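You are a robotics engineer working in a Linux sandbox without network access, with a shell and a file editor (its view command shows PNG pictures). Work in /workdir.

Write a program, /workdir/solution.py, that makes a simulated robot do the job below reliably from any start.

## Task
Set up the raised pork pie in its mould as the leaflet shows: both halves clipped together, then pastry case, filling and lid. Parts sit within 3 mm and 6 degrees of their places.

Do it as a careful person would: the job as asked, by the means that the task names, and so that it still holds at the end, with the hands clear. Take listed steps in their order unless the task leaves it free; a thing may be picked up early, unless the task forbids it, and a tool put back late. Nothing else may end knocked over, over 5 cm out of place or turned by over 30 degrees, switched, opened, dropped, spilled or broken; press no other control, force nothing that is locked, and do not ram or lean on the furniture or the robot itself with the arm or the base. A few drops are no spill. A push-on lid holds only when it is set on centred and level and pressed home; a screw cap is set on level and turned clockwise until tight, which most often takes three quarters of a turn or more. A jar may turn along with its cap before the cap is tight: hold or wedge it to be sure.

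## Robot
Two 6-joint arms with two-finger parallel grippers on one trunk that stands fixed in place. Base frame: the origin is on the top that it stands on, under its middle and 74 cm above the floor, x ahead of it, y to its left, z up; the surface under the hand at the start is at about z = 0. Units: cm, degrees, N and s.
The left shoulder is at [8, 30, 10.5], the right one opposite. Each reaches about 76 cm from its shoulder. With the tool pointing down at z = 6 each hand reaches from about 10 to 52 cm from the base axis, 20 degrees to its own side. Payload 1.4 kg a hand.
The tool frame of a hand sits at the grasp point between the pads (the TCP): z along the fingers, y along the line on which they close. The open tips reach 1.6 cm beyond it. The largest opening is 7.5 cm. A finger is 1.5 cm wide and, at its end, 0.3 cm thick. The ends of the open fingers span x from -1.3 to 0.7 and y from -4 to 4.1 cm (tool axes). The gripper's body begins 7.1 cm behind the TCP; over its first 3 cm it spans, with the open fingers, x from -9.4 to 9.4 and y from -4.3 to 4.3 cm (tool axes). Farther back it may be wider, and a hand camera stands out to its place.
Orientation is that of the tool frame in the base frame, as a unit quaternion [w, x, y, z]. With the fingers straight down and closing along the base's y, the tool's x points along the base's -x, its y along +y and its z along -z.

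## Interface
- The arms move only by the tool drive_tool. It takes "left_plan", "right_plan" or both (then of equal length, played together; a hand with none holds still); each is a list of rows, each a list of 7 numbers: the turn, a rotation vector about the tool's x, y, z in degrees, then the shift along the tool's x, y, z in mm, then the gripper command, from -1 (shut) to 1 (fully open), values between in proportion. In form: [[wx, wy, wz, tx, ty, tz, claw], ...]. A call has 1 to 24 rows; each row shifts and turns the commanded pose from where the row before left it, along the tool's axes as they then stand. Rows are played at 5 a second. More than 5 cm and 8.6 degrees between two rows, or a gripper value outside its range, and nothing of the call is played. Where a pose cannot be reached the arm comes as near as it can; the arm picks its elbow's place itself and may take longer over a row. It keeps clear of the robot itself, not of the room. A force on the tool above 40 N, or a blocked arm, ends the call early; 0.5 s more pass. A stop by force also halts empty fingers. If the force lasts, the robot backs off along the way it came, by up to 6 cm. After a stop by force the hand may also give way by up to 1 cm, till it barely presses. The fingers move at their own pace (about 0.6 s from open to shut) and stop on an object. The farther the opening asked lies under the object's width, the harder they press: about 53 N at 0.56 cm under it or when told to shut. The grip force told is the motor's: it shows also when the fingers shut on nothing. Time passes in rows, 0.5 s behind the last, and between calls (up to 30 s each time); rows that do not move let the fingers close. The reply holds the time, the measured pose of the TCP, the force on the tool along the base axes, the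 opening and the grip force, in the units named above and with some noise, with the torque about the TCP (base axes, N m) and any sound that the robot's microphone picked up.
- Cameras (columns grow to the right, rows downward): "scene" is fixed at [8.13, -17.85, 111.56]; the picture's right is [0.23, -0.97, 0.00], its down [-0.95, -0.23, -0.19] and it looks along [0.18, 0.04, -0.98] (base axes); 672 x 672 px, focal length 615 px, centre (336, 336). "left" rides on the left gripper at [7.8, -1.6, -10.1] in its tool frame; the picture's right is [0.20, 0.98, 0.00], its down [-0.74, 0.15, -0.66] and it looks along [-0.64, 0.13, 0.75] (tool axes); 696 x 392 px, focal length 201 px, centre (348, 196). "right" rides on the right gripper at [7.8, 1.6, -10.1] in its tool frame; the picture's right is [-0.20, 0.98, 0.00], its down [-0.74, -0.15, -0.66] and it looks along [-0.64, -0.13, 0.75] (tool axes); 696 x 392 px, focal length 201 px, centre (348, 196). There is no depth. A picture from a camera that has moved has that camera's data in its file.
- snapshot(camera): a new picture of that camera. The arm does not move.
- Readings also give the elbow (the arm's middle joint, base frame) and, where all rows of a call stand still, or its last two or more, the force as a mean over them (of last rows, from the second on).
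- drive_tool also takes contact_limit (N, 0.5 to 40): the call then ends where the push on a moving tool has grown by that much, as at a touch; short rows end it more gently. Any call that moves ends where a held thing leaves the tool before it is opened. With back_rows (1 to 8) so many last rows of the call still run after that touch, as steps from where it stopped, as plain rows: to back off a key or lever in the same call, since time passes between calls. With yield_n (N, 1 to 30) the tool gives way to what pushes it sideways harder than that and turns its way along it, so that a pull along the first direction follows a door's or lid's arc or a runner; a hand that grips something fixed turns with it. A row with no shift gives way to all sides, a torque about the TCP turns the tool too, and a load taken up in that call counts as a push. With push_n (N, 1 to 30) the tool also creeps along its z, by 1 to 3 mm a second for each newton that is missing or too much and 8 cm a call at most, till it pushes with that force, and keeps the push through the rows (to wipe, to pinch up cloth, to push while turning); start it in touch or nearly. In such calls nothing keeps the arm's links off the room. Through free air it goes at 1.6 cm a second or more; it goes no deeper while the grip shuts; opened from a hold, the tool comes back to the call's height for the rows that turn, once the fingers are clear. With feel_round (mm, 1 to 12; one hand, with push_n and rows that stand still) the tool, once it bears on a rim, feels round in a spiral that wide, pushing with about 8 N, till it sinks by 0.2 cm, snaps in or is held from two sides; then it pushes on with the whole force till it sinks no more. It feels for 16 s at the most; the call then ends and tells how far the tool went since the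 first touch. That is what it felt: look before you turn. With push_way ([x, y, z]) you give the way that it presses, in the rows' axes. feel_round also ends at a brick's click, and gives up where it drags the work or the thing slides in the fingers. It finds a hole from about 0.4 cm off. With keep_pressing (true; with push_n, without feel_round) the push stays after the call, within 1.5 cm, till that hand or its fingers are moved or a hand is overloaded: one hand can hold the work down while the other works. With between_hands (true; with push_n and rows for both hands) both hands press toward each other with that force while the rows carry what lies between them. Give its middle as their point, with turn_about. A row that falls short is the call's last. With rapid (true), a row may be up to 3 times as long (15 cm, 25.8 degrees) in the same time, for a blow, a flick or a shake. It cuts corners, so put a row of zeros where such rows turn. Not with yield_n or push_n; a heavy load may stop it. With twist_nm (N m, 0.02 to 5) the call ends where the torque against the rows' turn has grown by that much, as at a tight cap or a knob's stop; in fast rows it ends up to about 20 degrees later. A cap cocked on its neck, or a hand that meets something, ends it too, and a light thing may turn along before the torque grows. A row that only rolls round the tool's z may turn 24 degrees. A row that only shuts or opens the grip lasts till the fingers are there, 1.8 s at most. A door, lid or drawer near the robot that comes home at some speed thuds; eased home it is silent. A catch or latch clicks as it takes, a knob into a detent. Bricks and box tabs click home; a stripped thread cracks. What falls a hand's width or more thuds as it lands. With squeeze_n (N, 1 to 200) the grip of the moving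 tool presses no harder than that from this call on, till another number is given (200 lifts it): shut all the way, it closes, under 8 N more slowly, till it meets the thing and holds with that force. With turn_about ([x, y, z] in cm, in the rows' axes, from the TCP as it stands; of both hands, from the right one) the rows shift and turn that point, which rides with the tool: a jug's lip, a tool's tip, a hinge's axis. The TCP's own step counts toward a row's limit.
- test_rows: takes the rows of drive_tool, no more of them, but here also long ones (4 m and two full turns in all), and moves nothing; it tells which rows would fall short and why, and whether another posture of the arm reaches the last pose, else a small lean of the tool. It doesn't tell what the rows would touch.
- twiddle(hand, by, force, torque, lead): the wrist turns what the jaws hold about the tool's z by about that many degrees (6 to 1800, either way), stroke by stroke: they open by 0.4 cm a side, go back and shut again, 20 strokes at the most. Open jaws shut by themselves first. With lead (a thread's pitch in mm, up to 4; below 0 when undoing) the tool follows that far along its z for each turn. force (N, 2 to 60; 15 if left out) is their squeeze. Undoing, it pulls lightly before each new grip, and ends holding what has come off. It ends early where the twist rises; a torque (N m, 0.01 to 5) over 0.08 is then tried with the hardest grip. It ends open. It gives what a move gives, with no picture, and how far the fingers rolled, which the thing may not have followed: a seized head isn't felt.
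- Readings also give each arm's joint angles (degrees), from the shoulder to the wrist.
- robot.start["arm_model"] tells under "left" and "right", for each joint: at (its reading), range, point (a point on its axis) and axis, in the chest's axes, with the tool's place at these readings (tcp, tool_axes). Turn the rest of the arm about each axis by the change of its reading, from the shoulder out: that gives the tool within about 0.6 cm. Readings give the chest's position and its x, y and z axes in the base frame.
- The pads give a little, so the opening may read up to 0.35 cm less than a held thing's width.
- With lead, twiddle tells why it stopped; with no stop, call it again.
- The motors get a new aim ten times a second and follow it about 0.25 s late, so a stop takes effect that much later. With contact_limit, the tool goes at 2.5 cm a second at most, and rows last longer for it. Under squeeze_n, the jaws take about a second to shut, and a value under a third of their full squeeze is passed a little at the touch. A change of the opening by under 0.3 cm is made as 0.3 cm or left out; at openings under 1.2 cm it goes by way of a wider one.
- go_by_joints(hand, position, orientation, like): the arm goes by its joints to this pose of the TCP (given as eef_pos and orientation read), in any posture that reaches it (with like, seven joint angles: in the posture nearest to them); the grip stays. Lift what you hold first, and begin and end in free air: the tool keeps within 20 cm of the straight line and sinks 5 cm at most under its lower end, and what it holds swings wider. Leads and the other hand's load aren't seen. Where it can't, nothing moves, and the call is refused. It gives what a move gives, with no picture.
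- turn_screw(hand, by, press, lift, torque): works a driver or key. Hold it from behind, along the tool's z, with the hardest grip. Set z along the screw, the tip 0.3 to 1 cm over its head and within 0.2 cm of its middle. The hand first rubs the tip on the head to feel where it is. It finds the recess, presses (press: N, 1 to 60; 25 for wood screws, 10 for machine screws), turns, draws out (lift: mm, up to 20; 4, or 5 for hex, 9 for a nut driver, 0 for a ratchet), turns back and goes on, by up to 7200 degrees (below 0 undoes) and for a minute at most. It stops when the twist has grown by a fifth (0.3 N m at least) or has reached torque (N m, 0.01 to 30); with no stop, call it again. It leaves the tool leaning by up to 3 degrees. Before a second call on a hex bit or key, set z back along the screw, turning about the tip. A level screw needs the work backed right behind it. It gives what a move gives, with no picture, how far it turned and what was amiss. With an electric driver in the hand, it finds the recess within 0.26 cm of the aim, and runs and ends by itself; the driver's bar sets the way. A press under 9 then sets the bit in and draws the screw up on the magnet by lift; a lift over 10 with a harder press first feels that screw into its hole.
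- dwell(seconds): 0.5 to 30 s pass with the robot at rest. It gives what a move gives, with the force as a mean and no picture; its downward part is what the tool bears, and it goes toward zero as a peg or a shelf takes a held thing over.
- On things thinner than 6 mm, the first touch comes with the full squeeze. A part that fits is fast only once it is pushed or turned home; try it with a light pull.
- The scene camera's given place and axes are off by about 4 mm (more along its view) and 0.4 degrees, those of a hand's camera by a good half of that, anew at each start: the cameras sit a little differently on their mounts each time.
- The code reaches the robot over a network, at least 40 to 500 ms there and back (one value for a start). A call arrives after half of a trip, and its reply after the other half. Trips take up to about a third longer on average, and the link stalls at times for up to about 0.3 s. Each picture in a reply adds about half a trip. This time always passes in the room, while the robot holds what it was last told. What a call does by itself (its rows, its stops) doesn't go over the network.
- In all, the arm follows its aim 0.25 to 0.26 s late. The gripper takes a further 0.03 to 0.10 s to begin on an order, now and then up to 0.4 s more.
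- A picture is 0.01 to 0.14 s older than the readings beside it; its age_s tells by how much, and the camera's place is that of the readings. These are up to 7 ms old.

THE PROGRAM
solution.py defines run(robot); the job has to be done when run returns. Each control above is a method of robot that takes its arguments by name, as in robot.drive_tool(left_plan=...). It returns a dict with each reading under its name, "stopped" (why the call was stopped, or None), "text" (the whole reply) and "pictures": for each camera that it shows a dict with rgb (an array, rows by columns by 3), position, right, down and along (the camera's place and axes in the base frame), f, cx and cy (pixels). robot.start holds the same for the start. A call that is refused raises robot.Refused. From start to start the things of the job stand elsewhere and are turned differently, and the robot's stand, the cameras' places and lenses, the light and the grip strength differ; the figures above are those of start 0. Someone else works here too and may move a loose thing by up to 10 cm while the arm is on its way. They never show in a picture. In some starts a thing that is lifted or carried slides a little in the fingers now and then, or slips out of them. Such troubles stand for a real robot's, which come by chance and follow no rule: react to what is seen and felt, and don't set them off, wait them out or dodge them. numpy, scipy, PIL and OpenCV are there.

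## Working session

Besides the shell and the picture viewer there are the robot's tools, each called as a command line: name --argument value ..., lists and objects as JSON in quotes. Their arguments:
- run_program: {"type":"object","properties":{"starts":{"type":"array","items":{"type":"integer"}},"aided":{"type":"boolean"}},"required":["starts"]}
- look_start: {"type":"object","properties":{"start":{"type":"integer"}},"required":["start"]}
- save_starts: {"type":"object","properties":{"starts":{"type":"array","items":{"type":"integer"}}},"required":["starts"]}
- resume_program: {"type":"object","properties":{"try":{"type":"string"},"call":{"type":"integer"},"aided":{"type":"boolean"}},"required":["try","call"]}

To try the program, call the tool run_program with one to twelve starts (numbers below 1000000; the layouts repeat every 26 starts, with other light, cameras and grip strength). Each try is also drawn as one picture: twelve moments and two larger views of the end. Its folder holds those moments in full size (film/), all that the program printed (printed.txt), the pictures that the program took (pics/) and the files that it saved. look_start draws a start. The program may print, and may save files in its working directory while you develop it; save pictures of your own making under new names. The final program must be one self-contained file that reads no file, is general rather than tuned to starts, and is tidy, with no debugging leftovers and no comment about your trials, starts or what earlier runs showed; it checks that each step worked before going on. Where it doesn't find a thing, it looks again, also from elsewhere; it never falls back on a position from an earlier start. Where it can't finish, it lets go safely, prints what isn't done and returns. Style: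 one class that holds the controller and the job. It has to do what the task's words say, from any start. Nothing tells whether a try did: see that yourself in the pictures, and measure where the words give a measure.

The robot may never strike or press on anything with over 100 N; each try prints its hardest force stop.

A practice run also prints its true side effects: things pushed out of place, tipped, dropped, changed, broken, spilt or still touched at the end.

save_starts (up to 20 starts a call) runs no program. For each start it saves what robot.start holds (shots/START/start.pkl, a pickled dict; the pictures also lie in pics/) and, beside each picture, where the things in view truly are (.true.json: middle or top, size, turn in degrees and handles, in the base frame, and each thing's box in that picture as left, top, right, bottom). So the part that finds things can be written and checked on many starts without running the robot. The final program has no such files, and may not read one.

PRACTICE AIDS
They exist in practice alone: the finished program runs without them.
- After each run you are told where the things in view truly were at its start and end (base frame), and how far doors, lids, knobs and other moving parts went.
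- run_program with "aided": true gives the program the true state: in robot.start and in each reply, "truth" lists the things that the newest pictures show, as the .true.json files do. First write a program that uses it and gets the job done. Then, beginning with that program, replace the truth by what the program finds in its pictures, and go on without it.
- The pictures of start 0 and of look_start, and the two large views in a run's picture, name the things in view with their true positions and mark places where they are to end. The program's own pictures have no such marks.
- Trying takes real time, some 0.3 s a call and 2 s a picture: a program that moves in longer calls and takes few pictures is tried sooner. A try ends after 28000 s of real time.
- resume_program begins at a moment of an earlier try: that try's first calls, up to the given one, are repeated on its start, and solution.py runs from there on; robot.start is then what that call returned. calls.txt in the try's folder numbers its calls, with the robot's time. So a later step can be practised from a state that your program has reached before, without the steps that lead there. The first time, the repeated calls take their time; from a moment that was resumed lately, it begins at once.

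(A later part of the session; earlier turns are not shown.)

```bash
cd /workdir; cat src/e_move.py src/f_plan.py
```

```text
    # ------------------------------------------------------------ moving

    @staticmethod
    def rows_through(hand, aims):
        poses = [tool_at(hand.arm, aim) for aim in [hand.aim, *aims]]
        steps = [inv(before) @ after for before, after in zip(poses, poses[1:])]
        claw = 2 * hand.opening / WIDEST - 1
        return [[*rotvec(step).tolist(), *(10 * step[:3, 3]).tolist(), claw] for step in steps]

    def play(self, hand, aims, **options):
        """Drives a hand through joint aims, a row for each."""
        aims = np.clip(aims, JOINT_LOW + 1, JOINT_HIGH - 1)
        rows = self.rows_through(hand, aims)
        for first in range(0, len(rows), 24):
            try:
                reply = self.robot.drive_tool(**{hand.side + '_plan': rows[first:first + 24]},
                                              **options)
            except self.robot.Refused as refusal:
                raise Setback(f'a move was refused: {refusal}') from None
            hand.aim = aims[min(first + 24, len(aims)) - 1]
            for each in self.hands:
                self.take_readings(each, reply)
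            stop = reply['stopped'] or ''
            if stop or 'short by' in reply['text'] or np.abs(hand.read - hand.aim).max() > 10:
                hand.aim = hand.read - hand.sag
            if hand.part and ('left the tool' in stop or hand.width < 0.5 * hand.grip.width):
                lost = self.leave_hand(hand)
                lost.pose = None
                raise Setback(f'the {lost.kind.name} has slipped out')
            if 'left the tool' in stop:
                self.play(hand, aims[norm(aims - hand.aim).argmin():], **options)
                return
            if stop:
                raise Setback(f'a move was stopped: {stop}')

    @staticmethod
    def leave_hand(hand):
        """Notes that the held part has left the fingers here, and gives it."""
        part, hand.part = hand.part, None
        part.pose = part.left_at = hand.pose @ hand.hold
        part.fell = None
        return part

    def arrive(self, hand, aims, target, way, free):
        """Plays aims that bring joints to a target; in free air, notes how far off they stop."""
        steps, last = [], hand.aim
        for aim in aims + [aims[-1], aims[-1], aims[-1] - 0.5 * way * FRICTION]:
            distance, angle = apart(tool_at(hand.arm, last), tool_at(hand.arm, aim))
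            steps += list(np.linspace(last, aim, 2 + int(max(distance / 4.4, angle / 7.6)))[1:])
            last = aim
        self.play(hand, steps)
        if free:
            in_range = (aims[-1] > JOINT_LOW + 1) & (aims[-1] < JOINT_HIGH - 1)
            sag = hand.sag + 0.7 * (in_range & (np.abs(way) > 0.95)) * (hand.read - target)
            hand.sag = np.clip(sag, hand.usual_sag - 0.7, hand.usual_sag + 0.7)

    def glide(self, hand, *goals, pace=2.5, free=True, offset=None):
        """Moves the tool through poses at about `pace` cm a row, leading each joint's friction.

        On the way, the offset of the hand's readings goes over into the one that is given.
        """
        targets, leads, start, descent = [], [], hand.pose, (hand.pose - goals[-1])[2, 3]
        for goal in goals:
            turn = joints_for(hand.arm, goal) - joints_for(hand.arm, start)
            distance, angle = apart(start, goal)
            shares = eased(max(distance, max(angle, *np.abs(turn)) / 1.9), pace,
                           1.15 if pace < 1.5 else 1.6)
            way = np.tanh(turn / 0.4)
            targets += [joints_for(hand.arm, pose)
                        for pose in poses_between(hand.arm, start, goal, shares)]
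            leads += [way * FRICTION] * len(shares)
            start = goal
        offset = hand.offset if offset is None else offset
        targets = targets - np.linspace(hand.offset, offset, len(targets))
        self.arrive(hand, list(targets - hand.sag + leads), targets[-1], way, free)
        self.locate(hand, tool_at(hand.arm, hand.read + offset))
        if descent > 0.5 and (hand.pose - goals[-1])[2, 3] > 1.6:
            hand.sag = hand.usual_sag
            raise Setback('something is in the way')

    def move_to(self, hand, goal, pace):
        """Glides to a near pose, leaning the tool if that is out of reach."""
        self.glide(hand, within_reach(hand.arm, goal, margin=0), pace=pace)

    @staticmethod
    def key_points(hand, pose):
        """Where it matters with the tool at this pose: the held part's foot, or the fingertips."""
        if not hand.part:
            return apply(pose, [(1.5, 0, 1), (-2.5, 0, 1), (0, 2, 1), (0, -2, 1), (0, 0, -5)])
        long, wide, _ = hand.part.kind.mesh.size / 2
        points = [(long, 0, 0), (-long, 0, 0), (0, wide, 0), (0, -wide, 0), (0, 0, 6)]
        return apply(pose @ hand.hold, hand.part.kind.mesh.middle * (1, 1, 0) + points)

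    def misses(self, hand, pose, goal, tolerance):
        """Errors of the key points, in tolerances; these are given as (level, height)."""
        errors = self.key_points(hand, goal) - self.key_points(hand, pose)
        return errors * np.outer((1, 1, 1, 1, 0.3), 1 / np.array(tolerance)[[0, 0, 1]])

    def joint_effects(self, hand, pose, tolerance=(1, 1)):
        """What a degree of each joint does to the key points, in tolerances."""
        turned = [tool_at(hand.arm, joints_for(hand.arm, pose) + 0.1 * one) for one in np.eye(6)]
        return 10 * np.stack([self.misses(hand, pose, tool, tolerance) for tool in turned], axis=-1)

    def best_turn(self, hand, goal, tolerance, choices):
        """The turn of the first choice of joints that comes close to the goal, else of the last."""
        misses = self.misses(hand, hand.pose, goal, tolerance).ravel()
        effects = self.joint_effects(hand, hand.pose, tolerance).reshape(-1, 6)
        for joints in map(list, choices):
            turn = np.zeros(6)
            turn[joints] = np.linalg.lstsq(effects[:, joints], misses, rcond=None)[0]
            if norm((misses - effects @ turn).reshape(-1, 3)).max() < 0.6:
                break
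        return turn

    def nudge(self, hand, turn, away=UP, free=True, run_up=RUN_UP):
        """Turns some joints a little. Each comes in from the side that lies `away` from harm.

        With no such side, they turn straight from where they are.
        """
        clearing = -turn if away is None else away @ self.joint_effects(hand, hand.pose)[:4].mean(0)
        way = np.where(clearing > 0.03, -1, 1) * (np.abs(turn) > 0.08)
        back = np.minimum(turn * way, 0) - RUN_UP - FRICTION
        start = np.where((way != 0) & (turn * way < run_up), hand.read + way * back - hand.sag,
                         hand.aim)
        end = start + way * (np.maximum(way * (hand.read + turn - hand.sag - start), 0) + FRICTION)
        aims = [*np.linspace(hand.aim, start, 3)[1:],
                *np.linspace(start, end, 3 + int(np.abs(end - start).max() / 0.6))]
        self.arrive(hand, aims, hand.read + turn, way, free)

    def settle(self, hand, goal, tolerance, away=UP):
        """Brings the tool to a near pose by the readings, with as few joints as will do."""
        choices = sorted((joints for size in range(1, 7)
                          for joints in itertools.combinations(range(6), size)),
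                         key=lambda joints: sum((3, 2, 2.5, 1, 1, 0.5)[i] for i in joints))
        for _ in range(3):
            if norm(self.misses(hand, hand.pose, goal, tolerance)).max() < 1:
                return
            self.nudge(hand, self.best_turn(hand, goal, tolerance, choices), away)

    def short_of(self, hand, goal, step, joints):
        """The pose from which these joints alone shift the key points by `step` to the goal."""
        turn = np.zeros(6)
        effects = self.joint_effects(hand, goal)[:4].mean(0)
        turn[joints] = np.linalg.lstsq(effects[:, joints], step, rcond=0.1)[0]
        return tool_at(hand.arm, joints_for(hand.arm, goal) - turn)

    def dip(self, hand, depth, run_up=RUN_UP):
        """Lowers the tool by the shoulder alone, which keeps it from straying sideways."""
        turn = self.best_turn(hand, shift(z=-depth) @ hand.pose, (1, 0.02), [SHOULDER])
        self.nudge(hand, turn, free=depth < 0, run_up=run_up)

    def feel_down(self, hand, goal, presses):
        """Dips past a goal, farther each time while the load stays high; gives how high that is."""
        for press in presses:
            self.dip(hand, self.height_over(hand, goal) + press)
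            if self.height_over(hand, goal) < 0.2:
                break
        return self.height_over(hand, goal)

    def set_fingers(self, hand, opening, rows=2, **options):
        hand.opening = min(opening, WIDEST)
        self.play(hand, [hand.aim] * rows, **options)

    # ------------------------------------------------------------ keeping clear

    def obstacles(self, hand, leave_out=()):
        """Points on everything that this hand has to keep clear of."""
        clouds = [apply(part.pose, part.kind.points) for part in self.standing(leave_out)]
        clouds += [apply(self.board, BOARD_POINTS), POLE_POINTS]
        other = self.other(hand)
        *links, tool = links_at(other.arm, other.read + other.offset)
        clouds += [apply(link, LINK_POINTS) for link in links[:2]] + [other.arm.foot + FOOT_POINTS]
        clouds.append(apply(tool @ shift(x=-1, z=-26), LINK_POINTS * (1.8, 1, 1)))
        return np.vstack(clouds)

    def clearance(self, hand, tool, opening, obstacles):
        """The least gap between the hand and the obstacles, the top and the leaflet behind."""
        low, high = hand_boxes(opening)
        corners = apply(tool, np.vstack([np.where(pick, low, high)
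                                         for pick in itertools.product((0, 1), repeat=3)]))
        along, behind, height = apply(inv(self.board), corners).T
        to_leaflet = (17.2 + 0.36 * height - behind)[np.abs(along) < 28].min(initial=3)
        elbow = links_at(hand.arm, joints_for(hand.arm, tool))[1][:3, 3]
        return min(box_gap(low, high, apply(inv(tool), obstacles)), to_leaflet,
                   (height - self.ground(corners)).min(), norm(elbow[:2]) - 9)

    def spares_itself(self, hand, tool, margin):
        """Whether the hand stays off its own arm and foot. Near cases are put to the robot."""
        arm, away = hand.arm, unit((tool[:3, 3] - hand.arm.foot) * (1, 1, 0))
        tool = frame(-margin * away) @ tool
        if not -1.4 < self_gap(arm, tool) < 2.2:
            return self_gap(arm, tool) > 0
        outside = within_reach(arm, frame(12 * away + 3 * UP) @ tool)
        way = poses_between(arm, hand.pose, outside, (0.33, 0.66, 1))
        aims = [joints_for(arm, pose) - hand.offset - hand.sag
                for pose in [*way, self.backed_off(tool, 2.5), tool]]
        rows = self.rows_through(hand, np.clip(aims, JOINT_LOW + 1, JOINT_HIGH - 1))
        try:
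            return 'short' not in self.robot.test_rows(**{hand.side + '_plan': rows})['text']
        except self.robot.Refused:
            return False

    def load_clearance(self, mesh, pose, obstacles):
        """The least gap between a carried part and the obstacles or the top."""
        corners = apply(pose, mesh.corners)
        low, high = mesh.corners.min(0, keepdims=True), mesh.corners.max(0, keepdims=True)
        return min(box_gap(low, high, apply(inv(pose), obstacles)),
                   (corners[:, 2] - self.ground(corners)).min())

    def travel(self, hand, goal):
        """Goes to a pose over the lowest way that is clear."""
        obstacles, arm, opening = self.obstacles(hand), hand.arm, max(hand.width, hand.opening)

        def raised(pose, height, radius=None):
            pose = shift(z=max(0, height - pose[2, 3])) @ pose
            if radius:
                pose[:2, 3] = arm.foot[:2] + radius * unit((pose[:3, 3] - arm.foot)[:2])
            return clear_of_itself(arm, pose)

        def room_along(way):
            least = math.inf
            for start, end in zip(way, way[1:]):
                shares = np.linspace(0, 1, 3 + int(np.dot(apart(start, end), (0.5, 0.12))))
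                for pose in poses_between(arm, start, end, shares):
                    least = min(least, 1.3 + 0.2 * slack(arm, pose), 0.05 + self_gap(arm, pose) / 2,
                                self.clearance(hand, pose, opening, obstacles))
                    if hand.part:
                        load = pose @ hand.hold
                        least = min(least, self.load_clearance(hand.mesh, load, obstacles))
                    if least < 0.3:
                        return least
            return least

        floor, best, most = min(hand.pose[2, 3], goal[2, 3], 25) if hand.part else 12.5, None, 0.3
        for height, radius in itertools.product(np.arange(floor, 26, 1.5), (None, 27)):
            way = [raised(hand.pose, height), raised(goal, height)]
            if radius:
                way[1:1] = raised(hand.pose, height, radius), raised(goal, height, radius)
            room = room_along(way)
            if room > most:
                best, most = [hand.pose, *way, goal], room
            if room > 1.2:
                break
        if best is None:
            raise Setback('there is no clear way')
        stops = [end for start, end in zip(best, best[1:]) if sum(apart(start, end)) > 0.1]
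        if stops:
            self.sweep(hand, stops)

    def sweep(self, hand, stops):
        self.glide(hand, *stops, pace=2 if hand.part else 3.5,
                   offset=self.expected_offset(hand, stops[-1]))
        hand.usual_sag = hand.sag

    @staticmethod
    def expected_offset(hand, goal):
        """How the readings will be off at a far pose, by how they were off in like postures."""
        if not hand.sightings:
            return hand.offset
        read = joints_for(hand.arm, goal) - hand.offset
        reads, offsets, errors = map(np.array, zip(*hand.sightings))
        weights = (8 + norm((reads - read) * (1, 1, 1, 0.5, 0.5, 0.3))) ** -4
        pose = tool_at(hand.arm, read + np.average(offsets, 0, weights))
        shifted = tool_at(hand.arm, read)[:3, 3] + np.average(errors, 0, weights)
        pose[:3, 3] = (pose[:3, 3] + shifted) / 2
        return joints_for(hand.arm, pose) - read

    @staticmethod
    def beside_foot(hand, bearing):
        """A pose high over the top, swung outward from straight ahead by the bearing."""
        turn = (0, 0, bearing * np.sign(hand.arm.foot[1]))
        return frame(hand.arm.foot, turn) @ shift(x=27, z=6) @ POINTING_DOWN

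    def choose_berth(self, hand, view):
        """Finds where a parked arm hides least of the top from the scene camera."""
        spots = apply(self.board, [(x, y, 2) for x in range(-36, 37, 3) for y in range(-21, 22, 3)])

        def merit(bearing):
            covers = self.arm_covers(hand, joints_for(hand.arm, self.beside_foot(hand, bearing)))
            return in_sight(view, spots, covers).sum() - 0.01 * bearing

        hand.berth = self.beside_foot(hand, max(BERTHS, key=merit))

    def park(self, hand):
        if apart(hand.pose, hand.berth)[0] > 5:
            self.travel(hand, hand.berth)

    # ------------------------------------------------------------ planning

    def placed(self, sort):
        return [part for part in self.parts if part.kind is sort and part.placed]

    def unlocked(self, *sorts):
        """The placed parts of these kinds, but for halves that are held by both clips."""
        return [part for sort in sorts for part in self.placed(sort)
                if sort is not HALF or len(self.placed(CLIP)) < 2]

    def middle_of(self, poses):
        """The mean place and heading of things that lie in line with the base, at its foot."""
        poses = [inv(self.base.pose) @ pose for pose in poses]
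        turn = np.mean([(heading(pose) + 90) % 180 - 90 for pose in poses])
        return self.base.pose @ frame(np.mean(poses, axis=0)[:3, 3] * (1, 1, 0), (0, 0, turn))

    def seats(self, part):
        """The poses at which a part goes in, given how the parts before it stand."""
        sort = part.kind
        guides = self.placed(HALF) if sort in (CLIP, CASE) else [self.base] + (
            self.placed(HALF) * 2 if sort is HALF else self.placed(CASE))
        middle = self.middle_of([guide.pose for guide in guides or [self.base]])
        seats = [middle @ spin(z=turn) @ PLACES[sort.name] for turn in (0, 180)]
        rivals = [other for other in self.standing([part])
                  if other.kind is sort and self.is_at_mould(other)]
        return [seat for seat in seats if all(apart(seat, other.pose)[1] > 90 for other in rivals)]

    def place_near(self, sort, pose):
        """The leaflet's place for a thing that is near it."""
        return min((self.base.pose @ spin(z=turn) @ PLACES[sort.name] for turn in (0, 180)),
                   key=lambda place: apart(place, pose)[1])

    def misfit(self, part):
        """How far a part's middle is from its place, and how far it is turned."""
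        middle = frame(part.kind.mesh.middle)
        return apart(self.place_near(part.kind, part.pose) @ middle, part.pose @ middle)

    @staticmethod
    def strain(hand, poses, margin):
        """A cost for working near the joints' limits; infinite within the margin of one."""
        least = math.inf
        for pose in poses:
            least = min(least, slack(hand.arm, pose))
            if least < margin:
                return math.inf
        return 25 / (least + 1)

    def seat_strain(self, hand, sort, hold, seat, margin=5):
        heights = (sort.mouth + 0.8, sort.drop)
        return self.strain(hand, (shift(z=up) @ seat @ inv(hold) for up in heights), margin)

    @staticmethod
    def way_out(tool):
        """The steepest way up along the faces of the fingers."""
        return unit(UP - tool[2, 1] * tool[:3, 1])

    def backed_off(self, tool, distance):
        return frame(distance * self.way_out(tool)) @ tool

    @staticmethod
    def drawn_back(tool):
        """A tool that lies on its side, drawn level off what it has held."""
        return frame(-4 * unit(tool[:3, 2] * (1, 1, 0))) @ tool

    def takes(self, pose, grips, margin=5, rolls=(0, -7, 7, -14, 14)):
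        """The reachable ways to take hold of a part at this pose, the best first."""
        takes = []
        for hand, grip in itertools.product(self.hands, grips):
            for roll in rolls:
                on_part = grip.pose @ frame((0, 0, 1), (roll, 0, 0)) @ shift(z=-1)
                tool = pose @ on_part
                if tool[2, 2] > -0.4:
                    break
                cost = self.strain(hand, (tool, self.backed_off(tool, 2.5)), margin)
                if cost < math.inf:
                    tries = sum(grip is one for one in self.tried_grips)
                    cost += grip.cost + (roll / 3) ** 2 + tries ** 2
                    takes.append(Record(hand=hand, grip=grip, on_part=on_part, cost=cost,
                                        seat=None, truing=False))
                    break
        return sorted(takes, key=lambda take: take.cost)

    def has_room(self, hand, tool, opening, obstacles, gap=0.3):
        return all(self.clearance(hand, self.backed_off(tool, up), opening, obstacles) > gap
                   for up in (0, 2.5)) and self.spares_itself(hand, tool, 2 * gap)

    def ways_to_seat(self, part, pose, margin=5, **choice):
        """The takes from which the part can go straight to a seat, the best first.

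        The nearer seat is preferred: what is not carried across the mould cannot fall into it.
        """
        sort, seats, ways = part.kind, self.seats(part), []
        for take in self.takes(pose, sort.grips, margin, **choice):
            for seat in seats:
                cost = (take.cost + 0.5 * apart(pose, seat)[0]
                        + self.seat_strain(take.hand, sort, inv(take.grip.pose), seat, margin))
                if cost < math.inf:
                    ways.append(Record(**{**vars(take), 'cost': cost, 'seat': seat}))
        return sorted(ways, key=lambda way: way.cost)

    def free_spots(self, part, obstacles):
        """Places on the board where the part can stand for a while, roomy and near ones first."""
        spots = apply(self.board, [(x, y, BOARD_TOP) for x in range(-24, 25, 3)
                                   for y in range(-12, 13, 3)])
        upright = obstacles[(obstacles[:, 2] > BOARD_TOP + 0.2) & (obstacles[:, 2] < 12), :2]
        room = np.array([norm(upright - spot[:2]).min() for spot in spots])
        order = np.argsort(0.15 * norm(spots - part.pose[:3, 3]) - np.minimum(room, 10))
        return [spots[i] for i in order if room[i] > part.kind.mesh.size[1] / 2 + 1.5]

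    def stopovers(self, part, hand, grip, hold):
        """Poses to stand a held part at, each with the pose to let it go at."""
        sort, obstacles = part.kind, self.obstacles(hand, [part])
        upright = obstacles[obstacles[:, 2] > BOARD_TOP + 0.2]
        low, high = sort.mesh.corners.min(0, keepdims=True), sort.mesh.corners.max(0, keepdims=True)
        by_its_ends = grip.rest is None and abs(hold[1, 2]) > 0.8
        lean = -math.copysign(sort.topple, hold[2, 1]) if by_its_ends else 0
        extra, gap = (0.7, 0.1) if by_its_ends else (2, 0.4 if grip.rest is None else 0.1)
        stance = (np.eye(4) if grip.rest is None else grip.rest) @ frame(-sort.mesh.middle)
        for spot, yaw in itertools.product(self.free_spots(part, obstacles), range(0, 360, 20)):
            rest = set_on(sort.mesh, frame(spot, (0, 0, yaw)) @ stance, spot[2])
            release = set_on(sort.mesh, rest @ spin(x=lean), spot[2] + 0.2 * by_its_ends)
            tool = release @ inv(hold)
            leaving = shift(z=2) @ (self.drawn_back(tool) if by_its_ends else tool)
            if (self.strain(hand, (tool, shift(z=2) @ tool), 7) < math.inf
                    and slack(hand.arm, leaving) > 2
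                    and self.on_level_ground(sort, rest, 0.8 if sort is HALF else 1.8)
                    and box_gap(low, high, apply(inv(rest), upright)) > 1.5
                    and self.has_room(hand, tool, grip.width + extra, obstacles, gap)):
                yield rest, release

    def on_level_ground(self, sort, pose, margin):
        spokes = sort.mesh.corners - sort.mesh.middle
        points = sort.mesh.corners + margin * unit(spokes * (1, 1, 0))
        return np.ptp(self.ground(apply(pose, points))) == 0

    def is_roomy(self, take, pose, obstacles, gap=0.3):
        return self.has_room(take.hand, pose @ take.on_part, take.grip.opening,
                             obstacles[take.hand.side], gap)

    def straight_way(self, part, pose, obstacles, **choice):
        """The best take from which a part at this pose can go straight to a seat, or None."""
        sort = part.kind
        for way in self.ways_to_seat(part, pose, **choice):
            tool = shift(z=sort.drop) @ way.seat @ way.grip.pose
            gap = self.clearance(way.hand, tool, way.grip.width + 0.8, obstacles[way.hand.side])
            if (gap > 0.05 and self.is_roomy(way, pose, obstacles)
                    and self.spares_itself(way.hand, tool, 0.5)):
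                return way
        return None

    def good_stopover(self, part, hand, grip, hold):
        """A pose to let the held part go at, from which it can be taken to its seat; or None."""
        obstacles = {each.side: self.obstacles(each, [part]) for each in self.hands}
        for rest, release in self.stopovers(part, hand, grip, hold):
            if (self.straight_way(part, rest, obstacles, margin=8, rolls=(0,)) if grip.rest is None
                    else any(self.is_roomy(take, rest, obstacles, 0.1)
                             for take in self.takes(rest, part.kind.lying_grips, 12, (0,)))):
                return release
        return None

    def tell_ends_apart(self, part):
        """Takes a lying part to have fallen away from where it stood, or else off the board."""
        centre = apply(part.pose, part.kind.centre)
        if part.fell is None and part.left_at is not None:
            part.fell = unit(centre - apply(part.left_at, part.kind.mesh.middle * (1, 1, 0)))
        elif part.fell is None:
            place = apply(inv(self.board), centre)[:2]
            axis = np.argmax(np.abs(place) - (28, 14))
            part.fell = self.board[:3, axis] * np.sign(place[axis])
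        poses = [part.pose @ twin @ flip for twin in part.kind.twins for flip in part.kind.flips]
        part.pose = max(poses, key=lambda pose: pose[:3, 2] @ part.fell + 2 * pose[2, 1])
        part.fell = part.pose[:3, 2]

    def stands_plainly(self, part):
        """Whether it is sure how a part stands. The filling's outline tells little of its tilt."""
        return part.kind is not FILLING or (is_flat(part.pose)
                                            and self.on_level_ground(FILLING, part.pose, 0.8))

    def can_be_trued(self, part):
        """Whether fingers can push a part home. A half that is perched or offset is lifted anew."""
        if not self.is_down(part):
            return False
        along, _, up = (inv(self.place_near(part.kind, part.pose)) @ part.pose)[:3, 3]
        return part.kind is not HALF or bool(self.placed(CLIP)) or (abs(along) < 0.3 and up < 0.2)

    def truing_take(self, part, obstacles):
        """The take at a part's place whose fingers best push it there as they shut; or None.

        Two halves are pinched together by their flanges, so that neither shoves the other.
        """
        paired = part.kind is HALF and all(self.is_down(half) for half in self.parts[:2])
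        grips = FLANGE_GRIPS if paired else part.kind.grips
        place = self.place_near(part.kind, part.pose)
        error = apply(part.pose - place, part.kind.centre)

        def cost(take):
            askew = norm(np.cross(error, (place @ take.on_part)[:3, 1]))
            return take.cost + 30 * askew + 0.15 * apart(take.hand.pose, place)[0]

        for take in sorted(self.takes(place, grips, rolls=(0,)), key=cost):
            if self.is_roomy(take, place, obstacles, 0.1):
                take.truing = True
                return take
        return None

    def choose_take(self, part):
        """How to take a part: for its seat if that can be, else for a stopover; or None."""
        sort = part.kind
        obstacles = {hand.side: self.obstacles(hand, [part]) for hand in self.hands}
        if self.can_be_trued(part):
            return self.truing_take(part, obstacles)
        if tilt(part.pose) > 55:
            self.tell_ends_apart(part)
            grips = sort.lying_grips + sort.turning_grips
        else:
            way = self.stands_plainly(part) and self.straight_way(part, part.pose, obstacles)
            if way:
                return way
            grips = sort.grips + sort.spare_grips
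        for margin, gap in ((5, 0.2), (2, 0.05)):
            for take in self.takes(part.pose, grips, margin):
                if self.is_roomy(take, part.pose, obstacles, gap) and self.good_stopover(
                        part, take.hand, take.grip, inv(take.grip.pose)) is not None:
                    return take
        return None

    def lookout(self, part, take):
        """The hand to look at a part with, and its pose: over the take, if there is one."""
        if take:
            hand, pose = take.hand, self.backed_off(part.pose @ take.on_part, 6)
        else:
            centre = apply(part.pose, part.kind.centre)
            hand = min(self.hands, key=lambda hand: norm(centre - hand.arm.foot))
            x, y, _ = centre - hand.arm.foot
            pose = (frame(hand.arm.foot, (0, 0, math.degrees(math.atan2(y, x))))
                    @ shift(x=np.clip(math.hypot(x, y), 20, 52), z=2) @ POINTING_DOWN)
        return hand, clear_of_itself(hand.arm, pose)
```

```bash
cd /workdir; cat dev/harness.py; cat tools/ed.py; cat tools/log.sh; cat dev/rep.py dev/dbg.py
```

```text
"""dev only: records replies, logs what the controller does, saves overlays."""
import pickle,traceback,time,os,zlib,json
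from dbg import *
import pie
class Rec:
    def __init__(s,robot):s.r=robot;s.start=robot.start;s.Refused=robot.Refused;s.drop=None;s.calls=[];s.truth=robot.start.get('truth');s.last=robot.start
    def __getattr__(s,n):
        def f(**k):
            key=[q for q in k if q.endswith('_plan')]
            drop=n=='drive_tool' and s.drop is not None and s.drop[0]-len(k[key[0]])<=0
            if n=='drive_tool' and s.drop is not None:
                s.drop[0]-=len(k[key[0]])
                if drop:
                    for row in k[key[0]][-3:]:row[6]=s.drop[1]
                    s.drop=None
            r=getattr(s.r,n)(**k)
            if drop:r=dict(r);r['stopped']='injected: the held thing left the tool'
            s.calls.append((n,k,r));s.truth=r.get('truth') or s.truth
            if 'clock' in r:s.last=r
            return r
        return f
class Replay:
    class Refused(Exception):pass
    def __init__(s,path):s.start,s.log=pickle.load(open(path,'rb'));s.i=0
    def __getattr__(s,n):
        def f(**k):
            if s.i>=len(s.log):raise SystemExit('end of log')
            m,k0,r=s.log[s.i];s.i+=1
            if m!=n or k.get('camera')!=k0.get('camera'):raise SystemExit(f'diverged at {s.i}')
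            return r
        return f
def f6(T):return '[%.2f %.2f %.2f|%.1f %.1f %.1f]'%(*T[:3,3],*rotvec(T))
def nm(p):return p.kind.name.split()[1]
class Dev(pie.PieMaker):
    def __init__(s,robot,out='.'):
        s.out=out;s.f=open(out+'/dev.log','w');s.depth=0;s.n=0;s.states=[];os.makedirs(out+'/ov',exist_ok=True);super().__init__(robot);s.cfg=json.load(open('/workdir/dev/inject.json'));s.rng=np.random.default_rng(zlib.crc32(robot.start['pictures']['scene']['rgb'].tobytes()))
    def say(s,*a):print('%3d'%len(s.robot.calls),' '*s.depth,*a,file=s.f,flush=True)
    def save(s,v,items,text):
        v=pie.Record(**{**vars(v),'mask':None});k=len(s.robot.calls);cv2.imwrite(f'{s.out}/ov/{k:03d}.jpg',draw(v,items,2,None,f'{k} {text}')[...,::-1],[1,92])
    def look(s,hand,*stages):
        before=hand.pose;s.view=None;watched=[p for ps,*_ in stages for p in ps];g=hand.part and hand.grasp
        try:return super().look(hand,*stages)
        finally:
            v=s.view;t=f'look {hand.side[0]} fix {norm(hand.pose[:3,3]-before[:3,3]):.2f} brd {s.bs:.2f}';T=s.robot.truth
            def err(kind,pose):
                e=T and vs_truth(s,pie.Record(kind=kind,pose=pose),T)
                return ' e(%.1f %.1f %.1f %.0f %d/%d)'%(*e[0],e[1],*e[2]) if e else ''
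            items=[(BOARD,s.board,(0,255,255))]+[(p.kind.mesh,p.pose) for p in watched if p.pose is not None]
            if hand.part:
                t+=f' held {hand.support:.2f} at {f6(inv(s.base.pose)@hand.pose@hand.hold)}{err(hand.part.kind,hand.pose@hand.hold)} Fz{s.robot.last[hand.side+"_force"][2]}';items.append((hand.mesh,hand.pose@hand.hold,(0,0,255)))
                if hand.grasp is not g:t+=' SLID'+f6(hand.grasp@inv(g)) if sum(apart(hand.grasp,g))>.02 else ''
            for p in watched:
                if p.pose is None:continue
                q=inv(s.base.pose if p.placed else s.board)@p.pose
                t+=f' {nm(p)} {getattr(p,"support",0):.2f}/{getattr(p,"shown",0):.1f}[%.2f %.2f %.1f]'%(*q[:2,3],heading(q))+(err(p.kind,p.pose) if not hand.part and p is watched[-1] else '')
            s.say(t)
            if v is not None:s.save(v,items,'')
            s.states.append(dict(call=len(s.robot.calls),side=hand.side,cam=hand.pose@hand.mount,tool=hand.pose,width=hand.width,board=s.board,held=hand.part and (nm(hand.part),hand.pose@hand.hold),grasp=g,parts=[(nm(p),p.pose,p.placed) for p in s.standing()]))
    def snapshot(s,c):s.view=super().snapshot(c);return s.view
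    bs=0
    def register(s,*a,**k):r=super().register(*a,**k);s.bs=r.support;return r
    def inspect(s,hand,part):
        r=super().inspect(hand,part);e=s.robot.truth and vs_truth(s,part,s.robot.truth)
        s.say('inspect',nm(part),'%.2f'%s.rating,f6(inv(s.board)@part.pose),'e(%.1f %.1f %.1f %.0f %d/%d)'%(*e[0],e[1],*e[2]) if e else '');s.save(s.view,[(BOARD,s.board,(0,255,255)),(part.kind.mesh,part.pose)],'inspect');return r
    def seated_fit(s,v,p):r=super().seated_fit(v,p);s.rating=r.rating;p.support=r.support;return r
    def resting_fit(s,*a):r=super().resting_fit(*a);s.rating=r.rating;return r
    def check_unmoved(s,v,p):
        super().check_unmoved(v,p);s.say(' unmoved' if p.placed else 'DOUBT moved',nm(p),'s%.2f'%p.support,f6(inv(s.base.pose)@p.pose))
    def take_stock(s,v):
        super().take_stock(v);t=[]
        for p in [s.base]+s.parts:
            if p.placed or any(p is h.part for h in s.hands):continue
            e=p.pose is not None and s.robot.truth and vs_truth(s,p,s.robot.truth)
            if p.pose is None:t.append(nm(p)+' MISSING')
            elif e and (norm(e[0])>1.4 or abs(e[1])>8 or abs(e[2][0]-e[2][1])>9):t.append(f'{nm(p)} off {e[0].round(0)} {e[1]:.0f} {e[2]}')
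        s.say('stock',*t);s.save(v,[(BOARD,s.board,(0,255,255))]+[(p.kind.mesh,p.pose) for p in s.standing()],'stock')
    def choose_take(s,part):
        t=super().choose_take(part)
        if not t:s.say('take',nm(part),'NONE');return t
        s.say('take',nm(part),t.hand.side,'%.1f'%t.cost,f6(t.on_part@POINTING_DOWN),'TRUE-UP' if t.truing else 'aside' if t.seat is None else '',joints_for(t.hand.arm,part.pose@t.on_part).round());return t
    def nudge(s,hand,turn,*a,**k):
        r=hand.read;super().nudge(hand,turn,*a,**k);s.say(' nudge',' '.join('J%d %.2f(%+.2f)'%(i+1,turn[i],hand.read[i]-r[i]-turn[i]) for i in range(6) if turn[i] or abs(hand.read[i]-r[i])>.15))
    def glide(s,hand,*goals,**k):
        super().glide(hand,*goals,**k);s.say(' glide',hand.side[0],len(goals),goals[-1][:3,3].round(),'miss',hand.pose[:3,3]-goals[-1][:3,3])
    def set_fingers(s,hand,o,*a,**k):
        super().set_fingers(hand,o,*a,**k);s.say('fingers',round(o,2),'->',hand.width,s.robot.last[hand.side+'_grasp_force'],'N')
    def pinch_rim(s,hand,turns,twist=0):
        s.say('PINCH',np.round(turns),'tw %.0f'%twist,f6(inv(s.base.pose)@s.parts[5].pose),f6(inv(s.base.pose)@s.parts[4].pose),'TRUE',true_on_base(s.robot.truth));super().pinch_rim(hand,turns,twist)
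    def back_off(s):
        import sys;s.setbacks+=1;e=sys.exc_info()[1];s.say('SETBACK',e,'' if e is None or isinstance(e,Setback) else 'BUG '+traceback.format_exc());super().back_off()
    def check_stay(s,v,part):
        super().check_stay(v,part)
        if not part.placed:s.say('DOUBT stay',nm(part))
    def is_seated(s,part):
        r=super().is_seated(part)
        if s.is_at_mould(part):s.say('SEATED',nm(part),part.placed,'s%.2f'%getattr(part,'support',0),'%.2f %.1f'%s.misfit(part),f6(inv(s.base.pose)@part.pose),'TRUE',true_on_base(s.robot.truth))
        return r
    def sweep(s,hand,stops):
        k=hand.part and nm(hand.part)
        if k and s.cfg.get(k) and tilt(hand.pose@hand.hold)<30 and hand.grip.rest is None and any(hand.grip is g for g in hand.part.kind.grips):
            s.cfg[k]-=1;s.inject=s.rng.uniform(*s.cfg.get('frac',(.3,1)))
        super().sweep(hand,stops)
    inject=0
    def step(s):
        if s.setbacks>=s.cfg.get('max',7):raise SystemExit('too many setbacks')
        if s.cfg.get('until') and s.to_do() and nm(s.next_part())==s.cfg['until']:raise SystemExit('far enough')
        super().step()
    setbacks=0
    def hunt(s,part):
        s.say('HUNT',nm(part));s.setbacks+=2;super().hunt(part)
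    def facing_fit(s,v,part,pose):
        r=super().facing_fit(v,part,pose);s.say(' facing','x',r.pose[:3,0].round(1),'z',r.pose[:3,2].round(1),'s%.2f'%r.support);return r
    def play(s,hand,aims,**k):
        if s.inject:
            aims=aims[:max(4,int(len(aims)*s.inject))];s.say('INJECT',nm(hand.part),'%.2f'%s.inject);s.inject=0;s.setbacks-=1
            if len(aims)%24 in(1,2):aims=aims[:-2]
            s.robot.drop=[len(aims),min(1,(hand.grip.width+1.5)/3.75-1)]
            try:super().play(hand,aims,**k)
            finally:hand.aim=np.clip(aims[-1],JOINT_LOW+1,JOINT_HIGH-1)
        super().play(hand,aims,**k)
        for line in s.robot.last['text'].split('\n'):
            if any(w in line.lower() for w in('sound','heard','microphone','short','click','thud')):s.say('!!',line[:200])
def go(robot,out='.',main=None):
    r=Rec(robot);m=Dev(r,out)
    try:main(m) if main else m.run()
    except BaseException as e:
        m.say(traceback.format_exc());print('FAILED',repr(e)[:300])
    finally:
        if not isinstance(robot,Replay):pickle.dump((r.start,r.calls),open(out+'/calls.pkl','wb'))
        pickle.dump(m.states,open(out+'/states.pkl','wb'))
def sub(f,a,b,n=1):
    s=open(f).read();assert s.count(a)>=1,(f,a);open(f,'w').write(s.replace(a,b) if n==0 else s.replace(a,b,n))
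def between(f,a,b,new):
    s=open(f).read();i=s.index(a);j=s.index(b,i) if b else len(s);open(f,'w').write(s[:i]+new+s[j:])
A,B,C,D,E,F,G=['/workdir/src/'+n+'.py' for n in 'a_geometry b_shapes c_vision d_see e_move f_plan g_job'.split()];H='/workdir/dev/harness.py'
#!/bin/sh
# log.sh run from to : compact log
awk -v a=${2:-0} -v b=${3:-99999} '$1>=a && $1<=b' runs/$1*/dev.log | grep -v "${SKIP:-glide\|nudge\|stay}" | sed 's/look \([rl]\) fix/\1/; s/ brd//; s/  */ /g; s/-0\.0\([] |)]\)/0\1/g; s/0\.0\([] |)]\)/0\1/g;s/\([^0-9]\)0\./\1./g' | cut -c1-${W:-200}
"""replay helper: world(run) -> iterate looks with a PieMaker set to the recorded state"""
import sys,pickle,glob
from dbg import *
class Fake:
    def __init__(s,st):s.start=st
KK={k.name.split()[1]:k for k in(BASE,HALF,CLIP,CASE,FILLING,LID)}
def looks(run):
    d=glob.glob(f'/workdir/runs/{run}')+glob.glob(f'/workdir/runs/{run}*');d=d[0];st,calls=pickle.load(open(d+'/calls.pkl','rb'));m=PieMaker(Fake(st))
    for s in pickle.load(open(d+'/states.pkl','rb')):
        r=calls[s['call']-1][2]
        if s['side'] not in r.get('pictures',{}):continue
        h=[h for h in m.hands if h.side==s['side']][0];m.board=s['board'];todo=list(s['parts'])
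        for o in m.hands:o.part=None
        for p in [m.base]+m.parts:
            e=next((e for e in todo if e[0]==p.kind.name.split()[1]),None);p.pose,p.placed=None,False
            if e:p.pose,p.placed=e[1:];todo=[x for x in todo if x is not e]
        h.pose,h.width,h.mount=s['tool'],s['width'],inv(s['tool'])@s['cam'];h.read=joints_for(h.arm,h.pose);h.offset=np.zeros(6)
        v=view_of(r['pictures'][s['side']],m.gains[s['side']]);v.pose=s['cam'];v.covers=v.blockers=[]
        v.riders=[(a,inv(h.mount)@b) for a,b in m.hand_covers(h)]
        if s['held']:
            k=KK[s['held'][0]];h.part=next(p for p in m.parts if p.kind is k and p.pose is None);h.hold=inv(h.pose)@s['held'][1];h.grasp=s['grasp'];h.mesh=k.mesh;h.sunk=h.bumped=False
        yield s['call'],m,h,v,r.get('truth'),s
from pie import *
from PIL import Image
np.set_printoptions(precision=2,suppress=True,linewidth=200)
def draw(v,items,sc=2,box=None,text=''):
    im=cv2.resize(np.clip(v.image,0,255).astype(np.uint8),None,fx=sc,fy=sc,interpolation=cv2.INTER_CUBIC)
    for m,T,*col in items:
        P,D=outline(v,m,T,2.5);P=apply(T,P);P=P[in_sight(v,P,[(a,b) for a,b,*_ in items if b is not T])]
        for q in (pixels_of(v,apply(inv(v.pose),P))+.5)*sc-.5:
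            cv2.circle(im,(int(round(q[0]*16)),int(round(q[1]*16))),10 if sc<4 else 18,col[0] if col else (0,255,0),-1,cv2.LINE_AA,4)
    if box is not None: im=np.ascontiguousarray(im[int(box[1]*sc):int(box[3]*sc),int(box[0]*sc):int(box[2]*sc)])
    if text:cv2.putText(im,text,(4,18),0,.6,(0,0,0),4);cv2.putText(im,text,(4,18),0,.6,(255,255,0),1)
    return im
def sheet(ims,cols,out):
    H=max(i.shape[0] for i in ims);W=max(i.shape[1] for i in ims)
    S=np.zeros((H*((len(ims)+cols-1)//cols),W*cols,3),np.uint8)
    for k,i in enumerate(ims):S[k//cols*H:k//cols*H+i.shape[0],k%cols*W:k%cols*W+i.shape[1]]=i
    Image.fromarray(S).save(out)
def vs_truth(m,part,things,rel=True):
    """position error (cm, board-relative), yaw error, (tilt, true tilt)"""
    b=[t for t in things if 'board' in t['name']]
    A=frame((*b[0]['centre'][:2],0),(0,0,b[0]['yaw']))@inv(m.board) if b else np.eye(4)
    b=[t for t in things if 'base' in t['name']]
    if rel and b and part.kind is not BASE and m.base.pose is not None and norm((part.pose-m.base.pose)[:2,3])<9:
        A=frame((*b[0]['centre'][:2],1.5),(0,0,b[0]['yaw']))@inv(m.base.pose)
    P=A@part.pose;mid=part.kind.mesh.middle.copy()
    if part.kind is LID:mid[2]=1.4
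    c=apply(P,mid);ts=[t for t in things if t['name']==part.kind.name]
    if not ts:return None
    t=min(ts,key=lambda t:norm(c-t['centre']));per=360 if part.kind in(HALF,CLIP) and t['tilt']<60 else 180
    return c-t['centre'],(heading(P)-t['yaw']+per/2)%per-per/2,(round(tilt(P)),t['tilt'])
def true_on_base(T):
    b=[t for t in T or [] if t['name']=='mould base']
    if not b:return ''
    B=inv(frame((*b[0]['centre'][:2],1.5),(0,0,b[0]['yaw'])));out=[]
    for t in T:
        n=t['name'].split()[1];c=apply(B,t['centre'])
        if n in('base','prep') or abs(c[0])>8 or abs(c[1])>4.5:continue
        want={'half':(0,1.65,2.9),'clip':(6.15,0,3.1),'case':(0,0,3.5),'filling':(0,0,3.25),'lid':(0,0,7.0)}[n]
        d=c-np.array(want)*(np.sign(c[0]) or 1,np.sign(c[1]) or 1,1)
        out.append('%s(%.2g %.2g %.1f %d/%d)'%(n[:3],*d.round(2)+0.,(t['yaw']-b[0]['yaw']+90)%180-90,t['tilt']))
    return ' '.join(out)
```

View /workdir/runs/061_start2019/film.png

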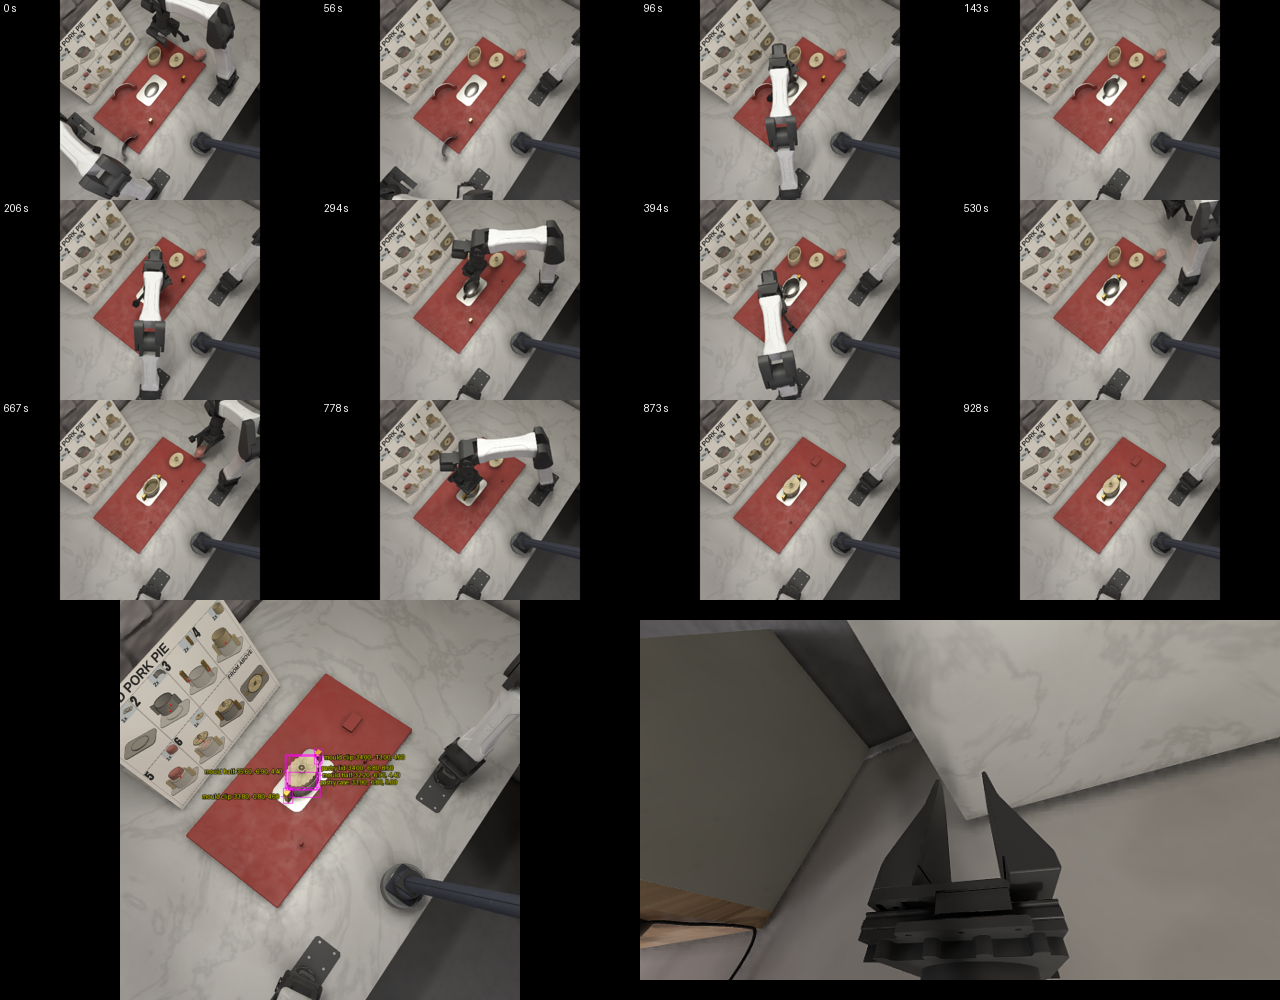

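```bash
cd /workdir; grep -v "snapshot$\|drive_tool$\|test_rows$" runs/061_start2019/calls.txt runs/061_start2013/calls.txt runs/061_start2018/calls.txt runs/061_start2021/calls.txt; ls runs/056_start212 runs/053* ; ls -la runs/*/calls.pkl | wc -l
```

```text
runs/053_start188:
calls.txt
dev.log
film.png
ov
printed.txt
solution.py
states.pkl

runs/056_start212:
calls.txt
dev.log
film.png
ov
printed.txt
solution.py
states.pkl
6
```

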